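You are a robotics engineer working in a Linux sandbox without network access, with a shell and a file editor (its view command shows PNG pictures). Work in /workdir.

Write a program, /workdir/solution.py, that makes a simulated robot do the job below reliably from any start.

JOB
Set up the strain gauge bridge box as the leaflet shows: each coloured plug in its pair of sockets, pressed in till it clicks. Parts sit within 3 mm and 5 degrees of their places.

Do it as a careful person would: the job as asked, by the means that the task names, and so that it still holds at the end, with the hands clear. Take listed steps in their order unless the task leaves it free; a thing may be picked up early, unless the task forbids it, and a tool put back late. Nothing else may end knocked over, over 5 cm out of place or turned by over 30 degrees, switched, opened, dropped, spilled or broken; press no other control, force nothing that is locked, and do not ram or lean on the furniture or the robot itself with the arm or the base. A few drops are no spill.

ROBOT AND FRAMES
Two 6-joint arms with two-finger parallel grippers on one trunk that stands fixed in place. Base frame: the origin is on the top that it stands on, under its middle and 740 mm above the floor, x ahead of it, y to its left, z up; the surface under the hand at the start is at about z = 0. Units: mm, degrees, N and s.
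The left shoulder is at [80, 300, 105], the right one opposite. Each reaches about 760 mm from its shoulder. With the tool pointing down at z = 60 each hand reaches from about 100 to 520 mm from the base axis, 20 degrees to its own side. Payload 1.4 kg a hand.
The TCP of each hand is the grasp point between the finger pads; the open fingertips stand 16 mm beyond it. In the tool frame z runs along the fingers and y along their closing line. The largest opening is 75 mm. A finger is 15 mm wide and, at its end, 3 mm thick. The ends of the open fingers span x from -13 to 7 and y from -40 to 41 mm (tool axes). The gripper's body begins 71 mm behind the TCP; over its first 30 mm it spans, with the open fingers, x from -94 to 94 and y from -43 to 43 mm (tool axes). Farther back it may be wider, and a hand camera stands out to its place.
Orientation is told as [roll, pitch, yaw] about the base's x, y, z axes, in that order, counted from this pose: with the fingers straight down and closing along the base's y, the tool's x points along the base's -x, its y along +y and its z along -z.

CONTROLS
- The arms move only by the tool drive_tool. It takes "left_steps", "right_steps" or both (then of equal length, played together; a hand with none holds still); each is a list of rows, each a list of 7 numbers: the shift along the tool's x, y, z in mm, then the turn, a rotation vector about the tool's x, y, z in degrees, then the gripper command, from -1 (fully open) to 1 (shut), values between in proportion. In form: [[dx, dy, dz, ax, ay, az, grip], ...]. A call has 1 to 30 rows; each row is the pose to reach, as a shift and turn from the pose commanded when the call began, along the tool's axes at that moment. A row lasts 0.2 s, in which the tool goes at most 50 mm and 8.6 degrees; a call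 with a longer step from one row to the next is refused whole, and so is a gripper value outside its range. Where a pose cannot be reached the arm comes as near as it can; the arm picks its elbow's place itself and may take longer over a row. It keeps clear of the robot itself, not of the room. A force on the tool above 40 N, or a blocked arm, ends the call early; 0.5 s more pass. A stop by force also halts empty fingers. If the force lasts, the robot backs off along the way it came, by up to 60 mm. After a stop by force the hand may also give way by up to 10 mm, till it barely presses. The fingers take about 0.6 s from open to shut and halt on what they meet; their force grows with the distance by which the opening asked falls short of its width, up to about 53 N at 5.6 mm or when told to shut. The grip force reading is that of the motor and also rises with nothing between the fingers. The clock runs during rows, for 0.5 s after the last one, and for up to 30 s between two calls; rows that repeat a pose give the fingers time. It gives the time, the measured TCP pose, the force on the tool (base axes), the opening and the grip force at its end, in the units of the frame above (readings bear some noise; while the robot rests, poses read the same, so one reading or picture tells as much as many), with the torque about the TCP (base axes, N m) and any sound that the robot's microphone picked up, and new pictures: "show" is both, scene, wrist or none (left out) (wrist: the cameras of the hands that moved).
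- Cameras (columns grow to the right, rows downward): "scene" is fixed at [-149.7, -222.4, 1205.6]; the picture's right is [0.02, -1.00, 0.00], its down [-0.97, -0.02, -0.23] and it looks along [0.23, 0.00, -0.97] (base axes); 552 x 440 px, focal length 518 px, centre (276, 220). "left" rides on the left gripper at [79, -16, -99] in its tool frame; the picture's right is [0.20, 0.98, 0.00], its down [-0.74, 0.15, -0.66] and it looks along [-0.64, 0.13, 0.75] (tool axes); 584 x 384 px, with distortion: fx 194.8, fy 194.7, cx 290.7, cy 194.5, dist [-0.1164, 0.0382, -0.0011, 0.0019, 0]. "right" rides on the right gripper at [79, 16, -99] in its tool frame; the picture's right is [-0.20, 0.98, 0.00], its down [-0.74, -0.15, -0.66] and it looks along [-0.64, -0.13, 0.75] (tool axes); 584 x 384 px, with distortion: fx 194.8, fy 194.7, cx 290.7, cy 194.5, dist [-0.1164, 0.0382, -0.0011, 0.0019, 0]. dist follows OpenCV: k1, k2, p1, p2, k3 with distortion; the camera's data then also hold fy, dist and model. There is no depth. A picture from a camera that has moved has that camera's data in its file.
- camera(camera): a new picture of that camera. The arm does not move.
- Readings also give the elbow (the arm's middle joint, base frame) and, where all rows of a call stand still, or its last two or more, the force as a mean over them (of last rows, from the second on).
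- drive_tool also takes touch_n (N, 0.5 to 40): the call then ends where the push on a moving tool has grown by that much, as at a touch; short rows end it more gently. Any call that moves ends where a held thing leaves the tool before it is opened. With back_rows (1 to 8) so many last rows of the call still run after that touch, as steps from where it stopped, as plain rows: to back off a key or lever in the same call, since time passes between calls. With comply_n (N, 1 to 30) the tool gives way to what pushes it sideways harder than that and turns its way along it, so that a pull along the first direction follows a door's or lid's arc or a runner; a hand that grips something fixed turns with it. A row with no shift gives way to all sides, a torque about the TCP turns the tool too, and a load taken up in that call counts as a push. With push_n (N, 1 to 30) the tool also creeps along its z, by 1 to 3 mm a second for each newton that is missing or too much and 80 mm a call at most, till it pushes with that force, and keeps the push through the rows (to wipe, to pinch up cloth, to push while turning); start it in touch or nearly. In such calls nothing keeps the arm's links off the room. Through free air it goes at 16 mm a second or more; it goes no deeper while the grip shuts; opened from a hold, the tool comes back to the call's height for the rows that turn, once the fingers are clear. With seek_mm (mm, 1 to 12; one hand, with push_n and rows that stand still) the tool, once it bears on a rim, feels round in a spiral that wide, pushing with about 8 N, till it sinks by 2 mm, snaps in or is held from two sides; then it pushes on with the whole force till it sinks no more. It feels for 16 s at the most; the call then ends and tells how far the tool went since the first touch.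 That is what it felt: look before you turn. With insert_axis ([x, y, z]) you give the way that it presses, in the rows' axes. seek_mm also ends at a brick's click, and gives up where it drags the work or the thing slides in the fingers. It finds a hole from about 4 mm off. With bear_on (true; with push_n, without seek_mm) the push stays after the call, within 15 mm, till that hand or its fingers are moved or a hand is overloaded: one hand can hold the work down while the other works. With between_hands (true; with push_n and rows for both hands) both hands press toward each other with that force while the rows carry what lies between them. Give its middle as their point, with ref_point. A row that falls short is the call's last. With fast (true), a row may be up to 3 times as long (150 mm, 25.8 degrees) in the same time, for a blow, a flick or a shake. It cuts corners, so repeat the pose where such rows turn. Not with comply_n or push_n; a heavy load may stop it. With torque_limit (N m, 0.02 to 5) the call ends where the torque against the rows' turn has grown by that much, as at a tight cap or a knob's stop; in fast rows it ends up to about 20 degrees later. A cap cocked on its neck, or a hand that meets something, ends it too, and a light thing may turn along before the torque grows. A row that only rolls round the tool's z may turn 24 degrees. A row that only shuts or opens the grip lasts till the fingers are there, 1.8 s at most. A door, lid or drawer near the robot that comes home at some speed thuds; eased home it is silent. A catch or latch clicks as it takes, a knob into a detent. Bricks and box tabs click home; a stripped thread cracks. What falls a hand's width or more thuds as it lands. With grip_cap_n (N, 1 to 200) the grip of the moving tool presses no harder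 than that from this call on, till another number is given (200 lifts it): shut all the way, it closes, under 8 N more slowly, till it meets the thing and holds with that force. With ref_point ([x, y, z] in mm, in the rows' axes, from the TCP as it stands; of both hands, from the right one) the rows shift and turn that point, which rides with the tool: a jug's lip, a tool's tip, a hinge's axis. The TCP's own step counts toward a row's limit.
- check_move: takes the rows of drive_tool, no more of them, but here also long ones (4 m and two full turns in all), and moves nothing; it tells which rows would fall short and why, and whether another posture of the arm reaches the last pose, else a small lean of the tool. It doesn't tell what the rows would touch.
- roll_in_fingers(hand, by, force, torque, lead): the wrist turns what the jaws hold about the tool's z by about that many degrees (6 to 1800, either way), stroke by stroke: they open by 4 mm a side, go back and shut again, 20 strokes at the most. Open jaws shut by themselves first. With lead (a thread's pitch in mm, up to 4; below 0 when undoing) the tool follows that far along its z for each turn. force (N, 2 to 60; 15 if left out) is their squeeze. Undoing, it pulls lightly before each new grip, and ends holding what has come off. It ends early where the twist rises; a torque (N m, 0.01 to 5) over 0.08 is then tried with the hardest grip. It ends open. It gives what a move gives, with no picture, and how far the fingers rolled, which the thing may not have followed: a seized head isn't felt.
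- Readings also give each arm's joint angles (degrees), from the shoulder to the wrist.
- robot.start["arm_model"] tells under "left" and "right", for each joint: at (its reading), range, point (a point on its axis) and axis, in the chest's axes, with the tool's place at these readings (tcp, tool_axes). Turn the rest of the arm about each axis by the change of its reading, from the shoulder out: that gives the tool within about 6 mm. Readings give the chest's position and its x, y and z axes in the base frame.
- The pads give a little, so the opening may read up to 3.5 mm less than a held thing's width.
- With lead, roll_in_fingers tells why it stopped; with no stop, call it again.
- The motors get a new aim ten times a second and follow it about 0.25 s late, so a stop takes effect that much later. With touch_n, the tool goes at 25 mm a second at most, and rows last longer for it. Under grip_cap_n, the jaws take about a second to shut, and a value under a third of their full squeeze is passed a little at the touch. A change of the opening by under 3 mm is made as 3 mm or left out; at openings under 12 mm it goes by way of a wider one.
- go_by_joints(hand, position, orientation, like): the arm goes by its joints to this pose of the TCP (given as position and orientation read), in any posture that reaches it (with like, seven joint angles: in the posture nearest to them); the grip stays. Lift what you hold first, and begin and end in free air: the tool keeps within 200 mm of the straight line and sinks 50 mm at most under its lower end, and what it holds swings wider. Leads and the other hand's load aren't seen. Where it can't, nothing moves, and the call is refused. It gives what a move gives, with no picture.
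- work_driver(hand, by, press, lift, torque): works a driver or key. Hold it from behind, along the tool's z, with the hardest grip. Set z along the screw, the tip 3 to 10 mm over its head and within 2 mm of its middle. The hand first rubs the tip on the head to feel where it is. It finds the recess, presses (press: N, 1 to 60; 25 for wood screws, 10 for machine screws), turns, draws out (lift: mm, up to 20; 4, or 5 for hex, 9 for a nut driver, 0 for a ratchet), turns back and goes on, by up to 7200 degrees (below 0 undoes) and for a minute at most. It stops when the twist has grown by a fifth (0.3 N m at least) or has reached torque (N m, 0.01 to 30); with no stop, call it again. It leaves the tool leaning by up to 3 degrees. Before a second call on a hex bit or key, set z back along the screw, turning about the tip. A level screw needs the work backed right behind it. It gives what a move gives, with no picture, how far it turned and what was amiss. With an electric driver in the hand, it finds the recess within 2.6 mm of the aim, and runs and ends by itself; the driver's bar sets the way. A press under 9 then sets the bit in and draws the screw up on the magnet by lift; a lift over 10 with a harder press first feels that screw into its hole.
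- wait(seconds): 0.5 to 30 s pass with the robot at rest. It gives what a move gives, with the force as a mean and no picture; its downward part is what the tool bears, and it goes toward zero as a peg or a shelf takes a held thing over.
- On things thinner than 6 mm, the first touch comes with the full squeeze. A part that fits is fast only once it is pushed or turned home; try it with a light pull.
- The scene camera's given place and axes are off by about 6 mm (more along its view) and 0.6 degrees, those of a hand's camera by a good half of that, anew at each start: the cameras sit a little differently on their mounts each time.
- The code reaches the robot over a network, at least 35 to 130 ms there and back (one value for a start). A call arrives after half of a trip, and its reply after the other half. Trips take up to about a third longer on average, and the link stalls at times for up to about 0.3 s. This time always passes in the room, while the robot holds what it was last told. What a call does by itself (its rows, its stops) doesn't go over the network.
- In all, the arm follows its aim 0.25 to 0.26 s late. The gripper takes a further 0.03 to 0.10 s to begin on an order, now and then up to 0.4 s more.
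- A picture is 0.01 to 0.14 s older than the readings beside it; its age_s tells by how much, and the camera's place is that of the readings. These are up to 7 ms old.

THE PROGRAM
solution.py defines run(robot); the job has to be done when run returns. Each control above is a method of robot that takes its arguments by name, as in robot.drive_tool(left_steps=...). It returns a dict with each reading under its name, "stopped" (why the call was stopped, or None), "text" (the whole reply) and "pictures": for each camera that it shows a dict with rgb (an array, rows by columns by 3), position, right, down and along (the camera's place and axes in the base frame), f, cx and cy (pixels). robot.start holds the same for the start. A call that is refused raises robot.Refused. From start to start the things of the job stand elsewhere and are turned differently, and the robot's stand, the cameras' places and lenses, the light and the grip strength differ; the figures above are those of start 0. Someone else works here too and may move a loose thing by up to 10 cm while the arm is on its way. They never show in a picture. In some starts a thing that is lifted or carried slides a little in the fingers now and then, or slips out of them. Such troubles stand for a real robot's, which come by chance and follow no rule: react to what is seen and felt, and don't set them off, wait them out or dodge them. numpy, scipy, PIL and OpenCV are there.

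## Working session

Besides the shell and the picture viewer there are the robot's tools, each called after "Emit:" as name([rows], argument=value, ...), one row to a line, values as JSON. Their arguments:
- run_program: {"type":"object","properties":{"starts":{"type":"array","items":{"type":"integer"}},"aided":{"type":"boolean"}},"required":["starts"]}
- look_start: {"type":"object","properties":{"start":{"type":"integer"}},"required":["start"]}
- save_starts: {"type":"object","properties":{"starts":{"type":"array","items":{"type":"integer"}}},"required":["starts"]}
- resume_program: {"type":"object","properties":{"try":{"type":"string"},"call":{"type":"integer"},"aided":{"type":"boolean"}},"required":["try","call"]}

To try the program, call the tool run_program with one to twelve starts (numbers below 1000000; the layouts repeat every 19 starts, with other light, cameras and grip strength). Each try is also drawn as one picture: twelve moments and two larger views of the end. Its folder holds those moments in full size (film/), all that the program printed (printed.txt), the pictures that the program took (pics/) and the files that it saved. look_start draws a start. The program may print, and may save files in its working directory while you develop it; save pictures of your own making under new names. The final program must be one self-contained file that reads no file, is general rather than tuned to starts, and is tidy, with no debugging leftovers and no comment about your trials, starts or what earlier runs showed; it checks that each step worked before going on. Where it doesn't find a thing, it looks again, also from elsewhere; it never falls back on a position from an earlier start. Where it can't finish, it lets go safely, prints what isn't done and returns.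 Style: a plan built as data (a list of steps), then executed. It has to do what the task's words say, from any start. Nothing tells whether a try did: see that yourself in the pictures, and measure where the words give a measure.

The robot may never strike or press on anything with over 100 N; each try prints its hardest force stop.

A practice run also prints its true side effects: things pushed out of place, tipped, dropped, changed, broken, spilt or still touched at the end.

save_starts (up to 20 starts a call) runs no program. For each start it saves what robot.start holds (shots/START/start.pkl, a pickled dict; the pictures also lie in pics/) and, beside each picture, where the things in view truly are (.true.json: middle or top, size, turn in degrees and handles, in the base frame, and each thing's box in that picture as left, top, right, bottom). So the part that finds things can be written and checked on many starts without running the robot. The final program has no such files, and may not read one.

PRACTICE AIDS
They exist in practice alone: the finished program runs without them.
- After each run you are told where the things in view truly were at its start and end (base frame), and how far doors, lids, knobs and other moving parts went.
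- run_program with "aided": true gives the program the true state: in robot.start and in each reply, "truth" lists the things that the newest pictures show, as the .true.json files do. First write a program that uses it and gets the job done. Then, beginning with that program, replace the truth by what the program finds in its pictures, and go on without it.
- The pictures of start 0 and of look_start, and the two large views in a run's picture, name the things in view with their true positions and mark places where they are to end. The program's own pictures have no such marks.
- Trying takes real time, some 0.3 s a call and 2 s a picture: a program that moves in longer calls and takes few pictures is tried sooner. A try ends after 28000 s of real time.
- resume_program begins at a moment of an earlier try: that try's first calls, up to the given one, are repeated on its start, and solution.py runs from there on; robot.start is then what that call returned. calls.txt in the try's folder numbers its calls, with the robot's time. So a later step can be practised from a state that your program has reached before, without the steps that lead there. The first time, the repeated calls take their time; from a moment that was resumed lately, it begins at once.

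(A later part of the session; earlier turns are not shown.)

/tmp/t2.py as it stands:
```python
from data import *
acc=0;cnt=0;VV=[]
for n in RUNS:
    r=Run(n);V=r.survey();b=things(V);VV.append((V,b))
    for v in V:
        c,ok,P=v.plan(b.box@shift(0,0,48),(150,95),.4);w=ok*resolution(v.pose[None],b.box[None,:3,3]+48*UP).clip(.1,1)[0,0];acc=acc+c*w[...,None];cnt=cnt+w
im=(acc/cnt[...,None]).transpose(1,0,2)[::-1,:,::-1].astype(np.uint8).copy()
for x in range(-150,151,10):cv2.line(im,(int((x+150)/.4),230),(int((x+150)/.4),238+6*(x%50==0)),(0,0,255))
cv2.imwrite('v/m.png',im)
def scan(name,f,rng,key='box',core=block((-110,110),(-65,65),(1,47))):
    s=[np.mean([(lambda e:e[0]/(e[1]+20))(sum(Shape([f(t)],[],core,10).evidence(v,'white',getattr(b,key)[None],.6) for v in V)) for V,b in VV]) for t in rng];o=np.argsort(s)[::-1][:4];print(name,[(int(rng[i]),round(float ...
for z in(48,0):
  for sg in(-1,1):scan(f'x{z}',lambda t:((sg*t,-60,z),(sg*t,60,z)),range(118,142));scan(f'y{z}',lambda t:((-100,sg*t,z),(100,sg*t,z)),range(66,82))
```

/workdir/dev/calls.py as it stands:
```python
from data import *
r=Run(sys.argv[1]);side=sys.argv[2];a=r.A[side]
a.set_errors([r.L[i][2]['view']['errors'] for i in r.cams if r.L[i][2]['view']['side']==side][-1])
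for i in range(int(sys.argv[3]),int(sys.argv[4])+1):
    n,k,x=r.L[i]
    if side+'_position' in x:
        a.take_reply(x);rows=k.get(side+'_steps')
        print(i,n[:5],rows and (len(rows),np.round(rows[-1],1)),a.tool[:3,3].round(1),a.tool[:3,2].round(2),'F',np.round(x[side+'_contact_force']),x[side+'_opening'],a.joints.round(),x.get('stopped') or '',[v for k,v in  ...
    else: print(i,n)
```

```bash
cd /workdir; ./tr 024_start41 195 213 wide; ./py dev/calls.py 024_start41 left 203 212 | cut -c1-280; ./tr 024_start47 222 237 wide; ./py dev/calls.py 024_start47 right 229 236 | cut -c1-280
```

```text
[196 343s] heard snap
[196 343s]   press [15, 19, 23, 27] True [ 0.9 -0.3 -1.3]
[202 348s] take_up white left 34.0 0.0 50.0 [  78. -139.    7.]
[206 356s]   seek white 1.34 [-1.6 -0.7 -0.1]
[206 356s]   refit pick 0.97 [-0.1  0.7 -0.4 -0.6 -1.3 -0.4] err [ 0.3 -0.3 -0.2] tilt 0 yaw 0
[209 359s]   refit pick 0.91 [-0.1  0.   0.3 -0.1 -0.3  0. ] err [ 0.3 -0.3 -0.5] tilt 0 yaw -0
[211 361s] PRINT plug white into gain 1: the left arm stopped: row 3 (row 3: the arm would meet the robot's body; short by 10.0 mm and 0.0 degrees)
203 drive None [240.  314.6 234.2] [ 0.54  0.06 -0.84] F [ 0. -1.  1.] 45.1 [ -5. -35. 105.  75.  90.  -0.]  
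204 drive (20, array([ 260.3, -450.9,   11.1,    6.7,   36.3,    6.4,   -0.3])) [  90.1 -139.9   73.1] [ 0.02 -0.01 -1.  ] F [-3. 10. -3.] 50.2 [82. 39. 61. 75. 88. 79.]  
205 drive (1, array([ 0. ,  0. ,  0. ,  0. ,  0. ,  0. , -0.3])) [  88.9 -140.1   73.4] [ 0.02 -0.01 -1.  ] F [ 0.  3. -1.] 50.2 [82. 39. 61. 75. 88. 79.]  
206 camera
207 drive (3, array([-0.6,  1.3, 25.4, -0.4,  0.6,  1.3, -0.3])) [  88.  -139.5   47. ] [ 0.01 -0.   -1.  ] F [ 0. -7.  1.] 50.2 [82. 40. 66. 70. 88. 78.]  
208 drive (1, array([ 2.1, -0.1,  3.5, -0.3,  0.2,  0.5, -0.3])) [  86.9 -139.8   43.2] [ 0.01  0.01 -1.  ] F [0. 1. 0.] 50.2 [82. 41. 66. 70. 88. 78.]  
209 camera
210 drive (3, array([-0. ,  1.3, 24. ,  0. ,  0.1,  0.3, -0.3])) [  86.2 -140.5   29.8] [ 0.01  0.01 -1.  ] F [-1.  8. -1.] 50.2 [82. 41. 68. 67. 88. 78.]  ["row 3 (row 3: the arm would meet the robot's body; short by 10.0 mm and 0.0 degrees)"]
211 go_by None [  86.5 -140.3   29.7] [ 0.01  0.01 -1.  ] F [ 0.  4. -1.] 50.2 [82. 41. 68. 67. 88. 78.]  
212 wait None [  86.4 -140.4   29.8] [ 0.01  0.01 -1.  ] F [0. 1. 0.] 50.2 [82. 41. 68. 67. 88. 78.]  
[222 388s]   press [5, 11] False [ 1.3 -1.5  4.5]
[225 392s] heard snap
[225 392s]   press [15, 19, 23, 27] True [ 2.3 -2.2 -2.2]
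[231 396s] take_up white right 34.0 1.4 50.0 [ 166. -311.    7.]
[233 402s]   seek white 1.36 [-0.3 -3.8  0.1]
[233 402s]   refit pick 0.98 [ 0.2  1.2 -0.4  0.2  0.8 -0.5] err [-0.2 -0.6 -0.2] tilt 1 yaw 0
[235 404s] PRINT plug white into gain 1: the right arm stopped: row 1 (row 1: the arm would meet the robot's body; short by 7.0 mm and 0.0 degrees)
229 check_move
230 check_move
231 check_move
232 drive (9, array([-136.3, -161.1,   58.7,   -1.5,   11.1,   -3.9,   -0.3])) [ 164.6 -331.1   70.3] [ 0.    0.18 -0.98] F [ 2. -1.  2.] 50.1 [-43. -24. 138.  74.  83.  40.]  
233 camera
234 drive (3, array([ 0.5,  0.5, 24.9,  0.7,  0.2, -0.7, -0.3])) [ 164.2 -330.5   68.8] [ 0.    0.19 -0.98] F [ 1. -0.  1.] 50.1 [-43. -24. 139.  74.  83.  40.]  ["row 1 (row 1: the arm would meet the robot's body; short by 7.0 mm and 0.0 degrees)"]
235 go_by None [ 164.1 -330.5   68.8] [ 0.    0.19 -0.98] F [0. 0. 1.] 50.1 [-43. -24. 139.  74.  83.  40.]  
236 wait None [ 164.1 -330.5   68.8] [ 0.    0.19 -0.98] F [ 0.  0. -1.] 50.1 [-43. -24. 139.  74.  83.  40.]  
```

```bash
cd /workdir; ./tr 024_start46 236 252 wide; ./py dev/calls.py 024_start46 right 243 251 | cut -c1-250; ./tr 024_start46 290 312 "wide|consider (b|g|r|o)" | cut -c1-130;  ./tr 024_start40 98 106; ./tr 024_start48 155 172
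```

```text
[238 421s] take_up white right 34.0 0.5 50.0 [ 220. -314.   11.]
[240 427s]   seek white 1.38 [18.   1.1  0.7]
[240 427s]   refit pick 0.61 [ 0.7  0.3  0.4 -0.1  0.7 -0.5] err [-2.3  0.5 -1.2] tilt 1 yaw 1
[243 430s]   refit pick 0.49 [-0.2  0.  -0.  -0.2 -0.1  0. ] err [-2.1  0.5 -1.2] tilt 1 yaw 1
[247 436s]   opening 33.4
[249 438s] PRINT plug white into gain 1: the right arm stopped: stopped in row 5 (right hand): the held thing left the tool; the commanded pose is now the measured one
[252 443s] survey
243 camera
244 drive (3, array([ 0.1,  0.3, 24. , -0. , -0.2,  0.1, -0.3])) [ 219.1 -311.1   21.8] [ 0.01 -0.01 -1.  ] F [-0.  1.  1.] 50.2 [-16. -16. 142.  55.  91.  63.]  
245 drive (1, array([-0.6,  0.5,  0.3,  0.2, -0.1,  0.4, -0.3])) [ 219.  -311.3   19.6] [-0.   -0.01 -1.  ] F [-1. -1. -0.] 50.2 [-16. -15. 142.  55.  91.  64.]  
246 drive (1, array([-0.4,  0.7, -1.7, -0.4, -0.1, -0.2, -0.3])) [ 220.3 -311.8   21. ] [ 0.01 -0.02 -1.  ] F [ 2. -0.  0.] 50.2 [-16. -15. 142.  55.  91.  63.]  
247 drive (1, array([0., 0., 0., 0., 0., 0., 1.])) [ 220.2 -311.8   21.1] [ 0.01 -0.02 -1.  ] F [-1.  1.  1.] 33.4 [-16. -15. 142.  55.  91.  63.]  
248 drive (5, array([  0.9,  -1.3, -49.4,   0.1,   0.2,   0.1,   1. ])) [ 218.7 -311.4   68.6] [-0.   -0.01 -1.  ] F [-2.  0. -2.] 0.0 [-16. -18. 133.  68.  91.  63.] stopped in row 5 (right hand): the held thing left the tool; the commanded pose is 
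249 go_by None [ 218.9 -311.3   68.5] [ 0.   -0.01 -1.  ] F [-0. -1.  0.] 0.0 [-16. -19. 133.  68.  91.  63.]  
250 wait None [ 218.9 -311.3   68.5] [ 0.   -0.01 -1.  ] F [-1. -0. -0.] 0.0 [-16. -19. 133.  68.  91.  63.]  
251 wait None [ 218.9 -311.3   68.5] [ 0.   -0.01 -1.  ] F [ 1. -1. -0.] 0.0 [-16. -19. 133.  68.  91.  63.]  
[297 549s] consider white 0.86 [385.  -6.  11.] err [-1.6 -0.1  0.8] tilt 0 yaw 1
[297 549s] consider white 0.85 [ 227. -312.   12.] err [ 0.4  0.  -1.2] tilt 2 yaw 1
[297 549s] surveyed 8 []
[297 549s] take_up white right 34.0 3.9 46.0 [ 227. -312.   12.]
[299 569s]   seek white 1.47 [-0.5  0.   0.1]
[299 569s]   refit pick 0.82 [ 0.3  0.1 -0.8 -0.8 -0.2 -0. ] err [ 0.1  0.  -0.4] tilt 1 yaw 0
[301 571s]   refit pick 0.78 [ 0.1  0.2  0.3 -0.8 -0.5 -0.1] err [-0.1 -0.  -0.7] tilt 0 yaw -0
[304 575s]   opening 34.6
[306 577s]   refit held 0.81 [ 0.8 -0.3  0.4 -0.8  0.1 -0.1] err [-1.1 -0.3 -0.4] tilt -1 yaw 0
[99 217s] consider white 0.91 [ 185. -282.    8.] err [ 0.6 -0.2  0.5] tilt -0 yaw 0
[102 224s] consider white 0.73 [153.  15.   8.] err [0.1 0.1 0.7] tilt 0 yaw -1
[102 224s] surveyed 11 []
[102 224s] take_up black left 34.0 0.3 50.0 [405. 176.  11.]
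[105 232s]   seek white 1.05 [-24.9  -1.   -0.5]
[105 232s]   refit pick -0.29 [-3.3  0.2  0.1 -0.4 -0.3 -1.2] err [-29.3   2.3 -41.2] tilt 0 yaw -7
[105 232s]   wide 0.28 err [24.8  5.8 24.9] tilt -2 yaw 16
[105 232s] PRINT plug black into bridge 1: the black plug is not where it was
[156 309s] take_up yellow left 34.0 1.0 50.0 [283.  75.  20.]
[159 316s]   seek white 1.06 [ -6.  -50.6   0.4]
[159 316s]   refit pick 0.47 [-1.2 -0.1  0.8 -1.1 -0.2  0.7] err [ 1.3  0.3 -1. ] tilt 0 yaw 0
[159 316s]   wide 0.70 err [-2.  -8.1 14.7] tilt 21 yaw -0
[159 316s] PRINT plug yellow into shunt 1: the yellow plug has moved
[161 320s] take_up yellow left 34.0 1.2 50.0 [285.  73.  25.]
[164 329s]   seek white 1.39 [ 1.4 -0.2 -0.3]
[164 329s]   refit pick 0.64 [-1.5 -0.1 -0.7 -1.2  0.3 -0.2] err [-0.5 -8.2 15.2] tilt 20 yaw 0
[164 329s]   wide 0.87 err [ 0.5 -4.5 -3.3] tilt 1 yaw -0
[164 329s] PRINT plug yellow into shunt 1: the yellow plug has moved
[166 332s] take_up yellow left 34.0 0.3 50.0 [285.  74.  25.]
[168 334s]   seek white 1.41 [ 0.9  0.1 -0.2]
[168 334s]   refit pick 0.89 [ 0.  -0.4  0.3  0.7  0.1 -0.2] err [ 0.5 -4.3 -3.5] tilt 2 yaw -0
[168 334s]   wide 0.89 err [ 0.5 -3.4 -2.9] tilt 2 yaw -0
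[171 337s]   refit pick 0.87 [ 0.1 -0.5 -0.1 -1.2 -0.4  0.1] err [ 0.4 -3.5 -3.5] tilt 1 yaw -0
[171 337s]   wide 0.88 err [ 0.4 -2.7 -2.8] tilt 1 yaw -0
```

```bash
cd /workdir; wc -l src/*.py; cat build.sh; cat dev/t2.py
```

```text
  142 src/a_geometry.py
   95 src/b_things.py
  278 src/c_arm.py
   81 src/d_view.py
  135 src/e_sockets.py
  148 src/f_shapes.py
   76 src/g_plugs.py
  134 src/h_space.py
   49 src/i_mover.py
  317 src/j_watcher.py
  335 src/k_worker.py
   83 src/l_job.py
 1873 total
#!/bin/sh
cd /workdir; cat src/*.py > dev/core.py
"""The real program, with a log and a trace that compares with the truth where there is one."""
from aid import *
import traceback
R1=lambda a:np.round(a,1)
def run(robot,steps=None):
    r=Log(robot);T={};J=[];core.print=lambda *a:r.say('PRINT',*a)
    def truth(name,p):
        for x in r.L[:-60:-1]:
            c=[t for t in x[2].get('truth',[]) if name in t['name'] and (name!='plug' or 'board' not in t['name']) and norm(np.subtract(t['centre'],p[:3,3])[:2])<60] if x[0]=='camera' else []
            if c: return min(c,key=lambda t:norm(np.subtract(t['centre'],p[:3,3])))
    def err(colour,p):
        t=truth(colour,p)
        if t is None: return 'no truth' if r.truth else ''
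        return f"err {R1(apply(inv(p),t['centre'])+7*UP)} tilt {np.degrees(np.arccos(p[2,2].clip(-1,1)))-t['tilt']:.0f} yaw {(heading(p[:,0])-t['yaw']+90)%180-90:.0f}"
    def ferr(name,p):
        t=truth(name,p);return t and R1(untwist(inv(tpose(t))@p)[[0,1,5]])
    def wrap(name,tag=None,before=None,after=None,owner=Job):
        f=getattr(owner,name)
        def g(*a,**k):
            old=r.tag;r.tag=tag or old
            if before: r.say(name,*before(*a,**k))
            try:x=f(*a,**k)
            finally:r.tag=old
            if after: after(x,*a,**k)
            return x
        setattr(owner,name,g)
    def noted(v,s,a,*_,**k):
        b=s.bench;x=r.L[-1][2];x['view']['tc']=v.table_colour
        x['note']=dict(box=b.box,tools={a.side:(a.tool,a.read('opening')) for a in s.arms},plugged={p:x.colour for p,x in b.plugged.items()},bench=copy.deepcopy(b),
                       held={a.side:(a.plug.colour,a.held_pose) for a in s.arms if a.plug})
    wrap('look',after=noted)
    wrap('find_box','find');wrap('calibrate','cal');wrap('study','study')
    wrap('fit_arm_errors',after=lambda x,*a:r.say('fit',R1(x[1].max()),R1(x[2])),owner=core)
    wrap('survey','survey',lambda s:(),lambda x,s:r.say('surveyed',len(s.bench.loose),s.missing()))
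    wrap('seek_on_table',after=lambda x,sh,c,V,ar,half,*a:half[0]>5 and r.say('  seek',c,'%.2f'%x[1],ferr({BOX_SHAPE:'box',BOARD_SHAPE:'board',LEAFLET_SHAPE:'leaflet'}[sh],x[0])),owner=core)
    wrap('consider',None,lambda s,p,l:(p.colour,'%.2f'%p.merit,p.pose[:3,3].round(),err(p.colour,p.pose)))
    wrap('refit_plug',after=lambda x,V,p,*a:r.tag!='survey' and r.say('  refit',r.tag,'%.2f'%x[1],R1(untwist(inv(p)@x[0])),err('plug',x[0])),owner=core)
    wrap('fit_lying_plug',after=lambda x,V,c,*a,**k:r.tag!='survey' and r.say('  wide','%.2f'%x[1],err(c,x[0])),owner=core)
    wrap('take_up','pick',lambda s,p:(p.plug.colour,p.arm.side,p.grasp.width,round(p.grasp.cost,1),p.opening,p.plug.pose[:3,3].round()))
    wrap('shut_on',after=lambda x,s,a,*k:r.say('  opening',a.read('opening')))
    wrap('hand_over','hand',lambda s,g,t,p:(g.side,p[:3,3].round(),t.cost))
    wrap('lay_down','lay',lambda s,a,p:(a.side,p[:3,3].round()))
    wrap('plug_in','plug',lambda s,a,p,o,h:(a.side,p,R1(untwist(o)[3:]),h,R1(untwist(a.grasp.tool)[:3])))
    wrap('push_home','push',lambda s,p:(p,));wrap('locate_held','held');wrap('measure_grasp','meas');wrap('inspect_held','meas',lambda s,a:());wrap('stands_proud','proud')
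    wrap('press',after=lambda c,s,a,seated,pt,F:r.say('  press',F,c,R1(s.bench.box[:3,:3].T@(a.tool-seated)[:3,3])))
    f=Job.track_box
    def tb(s,v,pair): b=s.bench.box;f(s,v,pair);r.say('  box',R1((inv(b)@s.bench.box)[:2,3]),ferr('box',s.bench.box))
    Job.track_box=tb
    for s in core.PLAN: s.action=getattr(Job,s.action.__name__)
    if steps: core.PLAN=[core.PLAN[i] for i in steps]
    try: core.run(r)
    except Exception: r.say(traceback.format_exc())
    r.save()
```

```bash
cd /workdir; cat src/a_*.py src/b_*.py src/c_*.py
```

```text
"""Sets up the strain gauge bridge box as its leaflet shows.

The arms first calibrate themselves on the printed sockets of the box and map
the table with their hand cameras. Each plug is then brought to its sockets,
passing from hand to hand where the grip has to change, and is pressed in till
it clicks.

Units are mm, degrees and N. Poses are 4 x 4 matrices in a frame close to the
robot's base frame, in which the table is z = 0.
"""
import copy
import functools
import itertools
import math
from collections import Counter
from collections.abc import Callable
from dataclasses import dataclass

import cv2
import numpy as np
from numpy.linalg import inv
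from scipy.optimize import least_squares
from scipy.sparse.csgraph import dijkstra
from scipy.spatial import ConvexHull
from scipy.spatial.transform import Rotation


class Setback(Exception):
    """A step did not work; it may work after a new look."""


# ---------------------------------------------------------------- geometry

UP = np.array([0.0, 0.0, 1.0])


def turn_in_plane(i, j, angle):
    """Rotations that turn axis i toward axis j, for one angle or an array of them."""
    c, s = np.cos(np.radians(angle)), np.sin(np.radians(angle))
    turn = np.zeros(np.shape(angle) + (3, 3))
    turn[..., i, i], turn[..., j, i], turn[..., i, j], turn[..., j, j] = c, s, -s, c
    turn[..., 3 - i - j, 3 - i - j] = 1
    return turn


rx, ry, rz = (functools.partial(turn_in_plane, *plane) for plane in ((1, 2), (2, 0), (0, 1)))


def frame(rotation, position=(0, 0, 0)):
    pose = np.zeros(np.shape(rotation)[:-2] + (4, 4))
    pose[..., :3, :3], pose[..., :3, 3], pose[..., 3, 3] = rotation, position, 1
    return pose


def shift(x, y, z):
    return frame(np.eye(3), (x, y, z))


def slide(move):
    """The pose or poses made of a shift along x and y and a turn about z."""
    move = np.asarray(move, float)
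    return frame(rz(move[..., 2]), move * [1, 1, 0])


def levelled(pose):
    """The pose set down flat on the table."""
    return slide([pose[0, 3], pose[1, 3], heading(pose[:, 0])])


def apply(pose, points):
    return np.asarray(points, float) @ pose[:3, :3].T + pose[:3, 3]


def twist(vector):
    """The pose made of a shift and a rotation vector."""
    return frame(cv2.Rodrigues(np.radians(vector[3:]))[0], vector[:3])


def twists(vectors):
    return frame(Rotation.from_rotvec(vectors[:, 3:], degrees=True).as_matrix(), vectors[:, :3])


def apart(poses, pose, lever=20):
    """How far poses are from a pose, turns being counted at the end of a lever."""
    return np.linalg.norm((poses - pose)[..., :3, :] * [0.7 * lever, 0.7 * lever, 0.7 * lever, 1], axis=(-2, -1))


def untwist(pose):
    turn = cv2.Rodrigues(np.ascontiguousarray(pose[:3, :3]))[0]
    return np.concatenate([pose[:3, 3], np.degrees(turn.ravel())])


def norm(vectors):
    return np.linalg.norm(vectors, axis=-1)


def heading(vector):
    return np.degrees(np.arctan2(vector[..., 1], vector[..., 0]))


def grid(*axes):
    return np.stack(np.meshgrid(*axes, indexing="ij"), -1).reshape(-1, len(axes)).astype(float)


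def block(xs, ys, zs):
    """A solid: eight corners, ordered like those of this box between pairs of limits."""
    return grid(xs, ys, zs)


def skin(solid, spacing):
    """Points spread over the faces of a solid."""
    corners = solid.reshape(2, 2, 2, 3)
    counts = [int(norm(np.diff(corners, axis=axis)).max() / spacing) + 2 for axis in range(3)]
    parts = grid(*(np.linspace(0, 1, count) for count in counts))
    parts = parts[(parts % 1 == 0).any(1)]
    return np.abs(1 - grid(*[(0, 1)] * 3) - parts[:, None]).prod(2) @ solid


FACES = np.array([[0, 1, 3, 2], [4, 5, 7, 6], [0, 1, 5, 4], [2, 3, 7, 6], [0, 2, 6, 4], [1, 3, 7, 5]])


class Obstacles:
    """Convex solids, kept as the planes of their faces, with a berth round their sides."""

    def __init__(self, solids, berth=0.0):
        solids = np.array(solids)
        faces = solids[:, FACES].transpose(2, 1, 0, 3)
        normals = np.cross(faces[2] - faces[0], faces[3] - faces[1])
        outward = np.sign((normals * (faces.mean(0) - solids.mean(1))).sum(2))
        self.normals = (normals * (outward / norm(normals))[..., None]).astype(np.float32)
        offsets = (self.normals * faces).sum(3).max(0) + berth * norm(self.normals[..., :2])
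        self.offsets = offsets[..., None].astype(np.float32)

    def between(self, a, b):
        """For each solid, whether it may come between two points."""
        return (self.normals @ np.float32([a, b]).T - self.offsets).min(2).max(0) < 5

    def distance(self, points):
        """At most the distance from each point to the nearest solid; below zero inside it."""
        return (self.normals @ np.asarray(points, np.float32).T - self.offsets).max(0).min(0)


# ---------------------------------------------------------------- the kit

# A plug's frame: the middle of its body, x across both pins, z away from them.
PLUG_HALF = np.array([17.0, 8.0, 16.0])
PIN_X, PIN_LENGTH = 9.5, 14.0
PLUG_BODY = block((-17, 17), (-8, 8), (-16, 16))
PLUG_PINS = block((-11.5, 11.5), (-2, 2), (-30, -16))
PLUG_SKIN = np.vstack([skin(PLUG_BODY, 9), skin(PLUG_PINS, 9)])
HALF_TURN = frame(rz(180))

# Box, boards and leaflet: on the table under the middle, y away from the reader.
BOX_TOP = 48.0
BOX = block((-128, 128), (-75, 75), (0, BOX_TOP))
CONNECTORS = block((-137, -126), (-55, 55), (14, 36))
ROWS = {1: 34.0, 2: -8.0, 3: -50.0}
COLUMNS = {"bridge": -84.0, "dummy": -28.0, "shunt": 28.0, "gain": 84.0}
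SOCKETS = np.array([[x + side * PIN_X, y, BOX_TOP]
                    for y in ROWS.values() for x in COLUMNS.values() for side in (-1, 1)])
BOARD = block((-75, 75), (-105, 105), (0, 6))
HOLDER = block((-16, 16), (-6, 6), (6, 22))
HOLDERS = grid((-36, 36), (-58, 2, 62), [0])
BOARD_LABEL = block((-36, 36), (-104, -86), (0, 8))
LEAFLET = np.array([[x, y, z] for x in (-210, 210) for y, z in ((-96, 0), (42, 265), (96, 0), (48, 265))], float)

# The leaflet's steps 2 to 7, two plugs each, in their order.
WIRING = {(1, "bridge"): "black", (1, "dummy"): "blue",
          (1, "shunt"): "yellow", (1, "gain"): "white",
          (2, "bridge"): "black", (2, "dummy"): "green",
          (2, "shunt"): "red", (2, "gain"): "orange",
          (3, "bridge"): "black", (3, "shunt"): "red",
          (3, "gain"): "white"}

TABLE = block((-1500, 1500), (-1500, 1500), (-100, 0))
STAND = [block((-22, 22), (-22, 22), (0, 1200)), block((-32, 32), (-32, 32), (0, 70)),
         block((-46, 46), (-46, 46), (0, 25)),
         *(block((22, 98), (y - half, y + half), (0, top)) for y in (-300, 300) for half, top in ((100, 20), (40, 80)))]


@dataclass(eq=False)
class Plug:
    colour: str
    pose: np.ndarray
    merit: float = 1.0


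def stands(pose):
    return pose[2, 2] > 0.9


class Bench:
    """What is known of the things on the table."""

    def __init__(self):
        self.box = self.leaflet = None
        self.boards, self.holders, self.loose = [], [], []
        self.plugged, self.clicked = {}, set()
        self.mapped = False

    def seat(self, pair):
        row, column = pair
        return self.box @ shift(COLUMNS[column], ROWS[row], BOX_TOP + PLUG_HALF[2])

    def furniture(self):
        """What plugs can rest on."""
        return [TABLE, apply(self.box, BOX), apply(self.box, CONNECTORS), apply(self.leaflet, LEAFLET),
                *(apply(board, BOARD) for board in self.boards), *(apply(holder, HOLDER) for holder in self.holders)]

    def plug_solids(self, but=None):
        return ([apply(self.seat(pair), PLUG_BODY) for pair in self.plugged if pair != but]
                + [apply(plug.pose, solid) for plug in self.loose if plug is not but for solid in (PLUG_BODY, PLUG_PINS)])

    def solids(self, but=None):
        """All that a hand must keep off; whole regions as long as the table is not mapped."""
        if self.leaflet is None:
            behind = self.box if self.box is not None else frame(rz(-90), (280, -200, 0))
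            return [TABLE + 70 * UP, *STAND, apply(behind, LEAFLET * [1.6, 1.3, 1.1] + [0, 250, 0])]
        return self.furniture() + STAND + self.plug_solids(but) + ([] if self.mapped else [TABLE + 70 * UP])

    def room_at(self, places):
        """How much bare table there is round places; none where the table may end."""
        known = np.vstack([*STAND, apply(self.box, BOX), *(apply(board, BOARD) for board in self.boards)])
        sides = ConvexHull(known[:, :2]).equations
        on_table = (places[:, :2] @ sides[:, :2].T + sides[:, 2]).max(1) < -15
        things = Obstacles(self.furniture()[1:] + STAND + self.plug_solids())
        return on_table * things.distance(places * [1, 1, 0] + 3 * UP)

    def views_of(self, place, views, but=None):
        """The views that show a place best, with whatever stands before it masked out."""
        solids = np.array(self.furniture()[1:] + self.plug_solids(but))
        solids = solids[solids[..., 2].max(1) > place[2] + 3]
        walls = Obstacles(solids)
        return best_views([view.without(solids[walls.between(place, view.pose[:3, 3])])
                           for view in best_views(views, place, 8)], place, 4)


# ---------------------------------------------------------------- the arms

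UPPER_ARM, FOREARM, WRIST = 264.0, (245.0, 60.0), 74.0
WRIST_TO_TCP = np.array([44.04, 0.0, 166.3])
TOOL_DOWN = np.diag([-1.0, 1.0, -1.0])
FULL_OPENING = 75.0
GIVE_PER_NM = np.array([0.72, 0.72, 0.72, 5.7, 5.7, 5.7])
LINK_MASS = np.array([1.4, 1.0, 0.45, 0.4, 0.7])
GEAR_PLAY = np.array([0.14, 0.01, 0.01, 0.02, 0.05, 0.05])
SAG_PER_NM = np.array([0.0, 0.04, 0.1, 0.25, 0.5, 0.0])
LINK_SOLIDS = [block((-38, 38), (-42, 42), (-38, UPPER_ARM + 38)),
               block((-38, 280), (-40, 40), (22, 98)),
               block((-35, 88), (-36, 36), (-WRIST - 34, 20))]
LINK_SKINS = [skin(solid, 35) for solid in LINK_SOLIDS]

# Sections through a finger: z, the x of its back and front, its inner and outer face.
FINGER = [(16, -8, 7, 0, 3), (-5, -20, 8, 0, 8), (-33, -42, 11, 1, 21), (-56, -76, 14, 2, 25)]


def gripper_solids(opening):
    """The convex parts of fingers and palm, in the tool frame."""
    solids = [block((-100, 8), (-46, 46), (-56, -90)), block((-75, -13), (-31, 31), (-90, -135))]
    for side in (-1, 1):
        rings = [grid((back, front), (side * (opening / 2 + inner), side * (opening / 2 + outer)), [z])
                 for z, back, front, inner, outer in FINGER]
        solids += [np.vstack(pair) for pair in zip(rings, rings[1:])]
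        solids.append(block((-100, 14), (side * (opening / 2 + 2), side * (opening / 2 + 25)), (-54, -66)))
    return solids


def hand_solids(opening, sign):
    """The gripper with its motor, the camera's bracket and the camera."""
    return gripper_solids(opening) + [block((-76, -12), (-32, 32), (-135, -215)),
                                      block((-13, 80), (-22, 22), (-100, -135)),
                                      block((70, 105), (-34 * sign, -2 * sign), (-89, -126))]


@functools.cache
def hand_skin(opening, sign):
    return np.vstack([skin(solid, min(5 - solid[:, 2].mean() / 4, 24)) for solid in hand_solids(opening, sign)])


class Arm:
    """One arm: its kinematics, their errors as calibrated, and its motion."""

    def __init__(self, robot, side):
        self.robot, self.side = robot, side
        self.sign = 1.0 if side == "left" else -1.0
        self.foot = np.array([60.0, 300.0 * self.sign, 0.0])
        self.limits = np.delete(robot.start["arm_model"][side]["range"], 2, axis=0)
        self.reply = robot.start
        self.joints = self.command = self.first_joints = self.inverse(self.read_pose())
        self.travel_sense = np.zeros(6)
        self.opening = FULL_OPENING
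        self.plug = self.grasp = self.measured_grasp = None
        self.in_doubt = False
        self.sounds = []
        self.table_colour = 180 * TABLE_TINT
        self.given_mount = inv(self.read_pose()) @ camera_pose(robot.start["pictures"][side])
        self.set_errors(np.zeros(18))

    def set_errors(self, errors):
        """Joint offsets, the error of the camera's mount, and that of the arm as a whole."""
        self.errors = errors
        self.low, self.high = self.limits.T + [np.maximum(errors[:6], 0), np.minimum(errors[:6], 0)]
        self.mount = self.given_mount @ twist(errors[6:12])
        read, bent = (self.chain(self.first_joints + d)[0][:3, 3] for d in (0, self.deviation(self.first_joints)))
        self.stand = shift(*read) @ twist(errors[12:]) @ shift(*-bent)

    def chain(self, q):
        """The tool's pose, and a point and the axis of each joint, of a faultless arm."""
        s = self.sign
        turn = rz(-s * q[0])
        across = turn[:, 1]
        base = self.foot + 105 * UP
        shoulder = base + 20 * turn[:, 0]
        elbow = shoulder + turn @ ry(q[1])[:, 2] * UPPER_ARM
        knuckle = elbow + turn @ ry(q[1] + q[2] - 90) @ [FOREARM[0], 0, FOREARM[1]]
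        turn = turn @ ry(q[1] + q[2] + q[3] - 180)
        wrist = knuckle - WRIST * turn[:, 2]
        hand = turn @ rx(s * (q[4] - 90))
        tool = hand @ rz(s * q[5]) @ TOOL_DOWN
        return (frame(tool, wrist + tool @ WRIST_TO_TCP),
                np.array([base, shoulder, elbow, knuckle, wrist, wrist]),
                np.array([-s * UP, across, across, across, s * turn[:, 0], s * hand[:, 2]]))

    def inverse(self, pose):
        """The joints that bring a faultless arm to a pose or poses; stretched out if too far."""
        wrist = pose[..., :3, 3] - pose[..., :3, :3] @ WRIST_TO_TCP - self.foot - 105 * UP
        azimuth = heading(wrist)
        hand = rz(-azimuth) @ pose[..., :3, :3] @ TOOL_DOWN
        pitch = np.arctan2(hand[..., 0, 2], hand[..., 2, 2])
        yaw = np.arcsin(np.clip(-hand[..., 1, 2], -1, 1))
        roll = np.arctan2(hand[..., 1, 0], hand[..., 1, 1])
        out = norm(wrist[..., :2]) - 20 + WRIST * np.sin(pitch)
        height = wrist[..., 2] + WRIST * np.cos(pitch)
        forearm = np.hypot(*FOREARM)
        cosine = (out ** 2 + height ** 2 - UPPER_ARM ** 2 - forearm ** 2) / (2 * UPPER_ARM * forearm)
        bend = np.arccos(np.clip(cosine, -1, 1))
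        shoulder = np.arctan2(out, height) - np.arctan2(forearm * np.sin(bend), UPPER_ARM + forearm * np.cos(bend))
        elbow = bend + np.arctan2(FOREARM[1], FOREARM[0])
        knuckle = (pitch - shoulder - elbow) % (2 * np.pi) - np.pi
        angles = np.degrees([shoulder, elbow, knuckle, np.pi / 2 + self.sign * yaw, self.sign * roll])
        return np.stack([-self.sign * azimuth, *angles], -1)

    def deviation(self, q):
        """How far the links stand from their motors: offsets, and sag under their weight."""
        tool, points, axes = self.chain(q)
        middles = np.array([points[1:3].mean(0), points[2:4].mean(0), points[3], points[4],
                            apply(tool, [-34, 0, -100])])
        carried = np.triu(np.ones((6, 5)), -1) * LINK_MASS * 9.81e-3
        lever = carried @ middles - carried.sum(1)[:, None] * points
        return self.errors[:6] + SAG_PER_NM * (lever[:, 0] * axes[:, 1] - lever[:, 1] * axes[:, 0])

    def tool_at(self, q, sense=0.0):
        return self.stand @ self.chain(q + self.deviation(q) - GEAR_PLAY * sense)[0]

    def leeway(self, pose):
        """How far the joints stay from their limits at a true pose or poses of the tool."""
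        links = self.inverse(inv(self.stand) @ pose)
        short_of_stretched = ((links[..., 2] - 14) / 10) ** 2 - 0.2
        return np.minimum(np.minimum(links - self.low, self.high - links).min(-1), short_of_stretched)

    def eased(self, pose):
        """The pose, with the fingers leaning outward where the wrist cannot bend down so far."""
        links = self.inverse(inv(self.stand) @ pose)
        bearing, lean = rz(-self.sign * links[0]), np.clip(links[3] + 3 - self.high[3], 0, 12)
        return frame(bearing @ ry(-1.4 * lean) @ bearing.T @ pose[:3, :3], pose[:3, 3])

    def motors(self, pose):
        """The motor angles for a true pose of the tool."""
        links = self.inverse(inv(self.stand) @ pose)
        return links - self.deviation(links - self.errors[:6])

    def solve(self, pose):
        pose = self.eased(pose)
        if self.leeway(pose) < 0:
            raise Setback(f"the {self.side} arm cannot reach there")
        return self.motors(pose)

    def links(self, tool):
        """The poses of the upper arm, the forearm and the wrist for a pose of the tool."""
        q = self.inverse(tool)
        return frame(rz(-self.sign * q[0]) @ ry(np.cumsum(q[1:4]) - [0, 90, 180]), self.chain(q)[1][1:4])

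    def solids(self, tool=None):
        tool = self.tool if tool is None else tool
        return ([apply(pose, solid) for pose, solid in zip(self.links(tool), LINK_SOLIDS)]
                + [apply(tool, solid) for solid in hand_solids(self.read("opening"), self.sign)])

    @property
    def tool(self):
        return self.tool_at(self.joints, self.travel_sense)

    @property
    def held_pose(self):
        return self.tool @ inv(self.grasp.tool)

    @property
    def heard_click(self):
        return any("snap" in sound or "click" in sound for sound in self.sounds)

    def slid(self):
        self.in_doubt = True
        return Setback("the plug may have slid in the fingers")

    def read(self, name):
        return self.reply[f"{self.side}_{name}"]

    def read_pose(self):
        roll, pitch, yaw = self.read("orientation")
        return frame(rz(yaw) @ ry(pitch) @ rx(roll) @ TOOL_DOWN, self.read("position"))

    def take_reply(self, reply):
        self.reply = reply
        self.sounds.append(reply.get("heard") or "")
        self.take_pose(self.read_pose())

    def take_pose(self, read_pose):
        joints = self.inverse(read_pose)
        self.travel_sense = np.clip(self.travel_sense + (joints - self.joints) / 0.2, -1, 1)
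        self.joints = joints

    def row(self, q, opening):
        step = untwist(inv(self.chain(self.command)[0]) @ self.chain(q)[0])
        return [*step.tolist(), float(1 - 2 * opening / FULL_OPENING)]

    def admits(self, pose, opening):
        """Whether the robot, keeping clear of itself, lets the tool go a little beyond this pose."""
        inward = (self.foot - pose[:3, 3]) * [1, 1, 0]
        row = self.row(self.solve(shift(*(1.5 * inward / norm(inward) - UP)) @ pose), min(opening + 4, FULL_OPENING))
        return "no clear posture" not in self.robot.check_move(**{f"{self.side}_steps": [row]})["text"]

    def rows_to(self, path, pace):
        """Cuts a path of joint angles into rows of at most `pace` mm."""
        rows, start = [], self.command
        for goal in path:
            count = 1
            while True:
                part = np.linspace(start, goal, count + 1)
                poses = [self.chain(q)[0] for q in part]
                steps = np.array([untwist(inv(a) @ b) for a, b in zip(poses, poses[1:])])
                excess = max(norm(steps[:, :3]).max() / pace, norm(steps[:, 3:]).max() / min(8.0, pace))
                if excess <= 1:
                    break
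                count = int(count * excess) + 1
            rows += list(part[1:])
            start = goal
        return rows

    def drive(self, path, pace=40.0, may_fall_short=False):
        """Follows a path of joint angles; raises Setback if a call ends short of it."""
        rows = self.rows_to(path, pace)
        for first in range(0, len(rows), 20):
            part = rows[first:first + 20]
            self.take_reply(self.robot.drive_tool(**{f"{self.side}_steps": [self.row(q, self.opening) for q in part]}))
            self.command = part[-1]
            short = [text for key, text in self.reply.items() if "out of reach" in key]
            reason = self.reply["stopped"] or short and short[0]
            if reason:
                self.rest_here()
                if may_fall_short:
                    return
                raise Setback(f"the {self.side} arm stopped: {reason}")

    def follow(self, way):
        """Goes from posture to posture, slowing at each so as not to cut the corner."""
        self.drive([q for stop in way for q in (stop, stop)])

    def rest_here(self):
        """Makes the present pose the commanded one."""
        self.command = self.joints
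        try:
            self.take_reply(self.robot.go_by_joints(
                hand=self.side, position=self.read("position"), orientation=self.read("orientation"),
                like=self.read("joint angles")))
        except self.robot.Refused:
            pass

    def straight(self, goal, pace=12.0, trim=0.0):
        """Moves the tool along a line; `trim` is added to the motors' aim."""
        start = self.tool_at(self.command - trim)
        move = untwist(inv(start) @ goal)
        count = int(norm(move[:3]) / pace) + 1
        path = [self.solve(start @ twist(move * (i + 1) / count)) for i in range(count)]
        self.drive([q + trim for q in path], pace * 1.2)

    def settle(self, goal, within, tries=5):
        """Makes up for the joints' friction till the tool is at the goal; gives the trim."""
        aim = self.solve(goal)
        for _ in range(tries):
            if norm(self.tool[:3, 3] - goal[:3, 3]) < within:
                break
            lag = aim + GEAR_PLAY * self.travel_sense - self.joints
            self.drive([aim + np.clip(self.command + 0.9 * lag - aim, -1.2, 1.2)])
        return self.command - aim

    def torques(self, force, point):
        """The joints' torques in N m that exert a force at a point."""
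        _, points, axes = self.chain(self.joints + self.errors[:6])
        return (np.cross(apply(inv(self.stand), point) - points, force) * axes).sum(1) / 1000

    def grip(self, opening):
        self.opening = opening
        self.drive([self.command])

    def look(self):
        """The hand camera's view past the fingers, once the arm has come to rest."""
        for _ in range(4):
            before = self.tool
            picture = self.robot.camera(camera=self.side)["pictures"][self.side]
            self.take_pose(camera_pose(picture) @ inv(self.given_mount))
            if apart(self.tool, before) < 1.3:
                break
        gripper = [apply(self.tool, solid) for solid in gripper_solids(self.read("opening"))]
        return View(picture, self.tool @ self.mount, self.table_colour).without(gripper)
```

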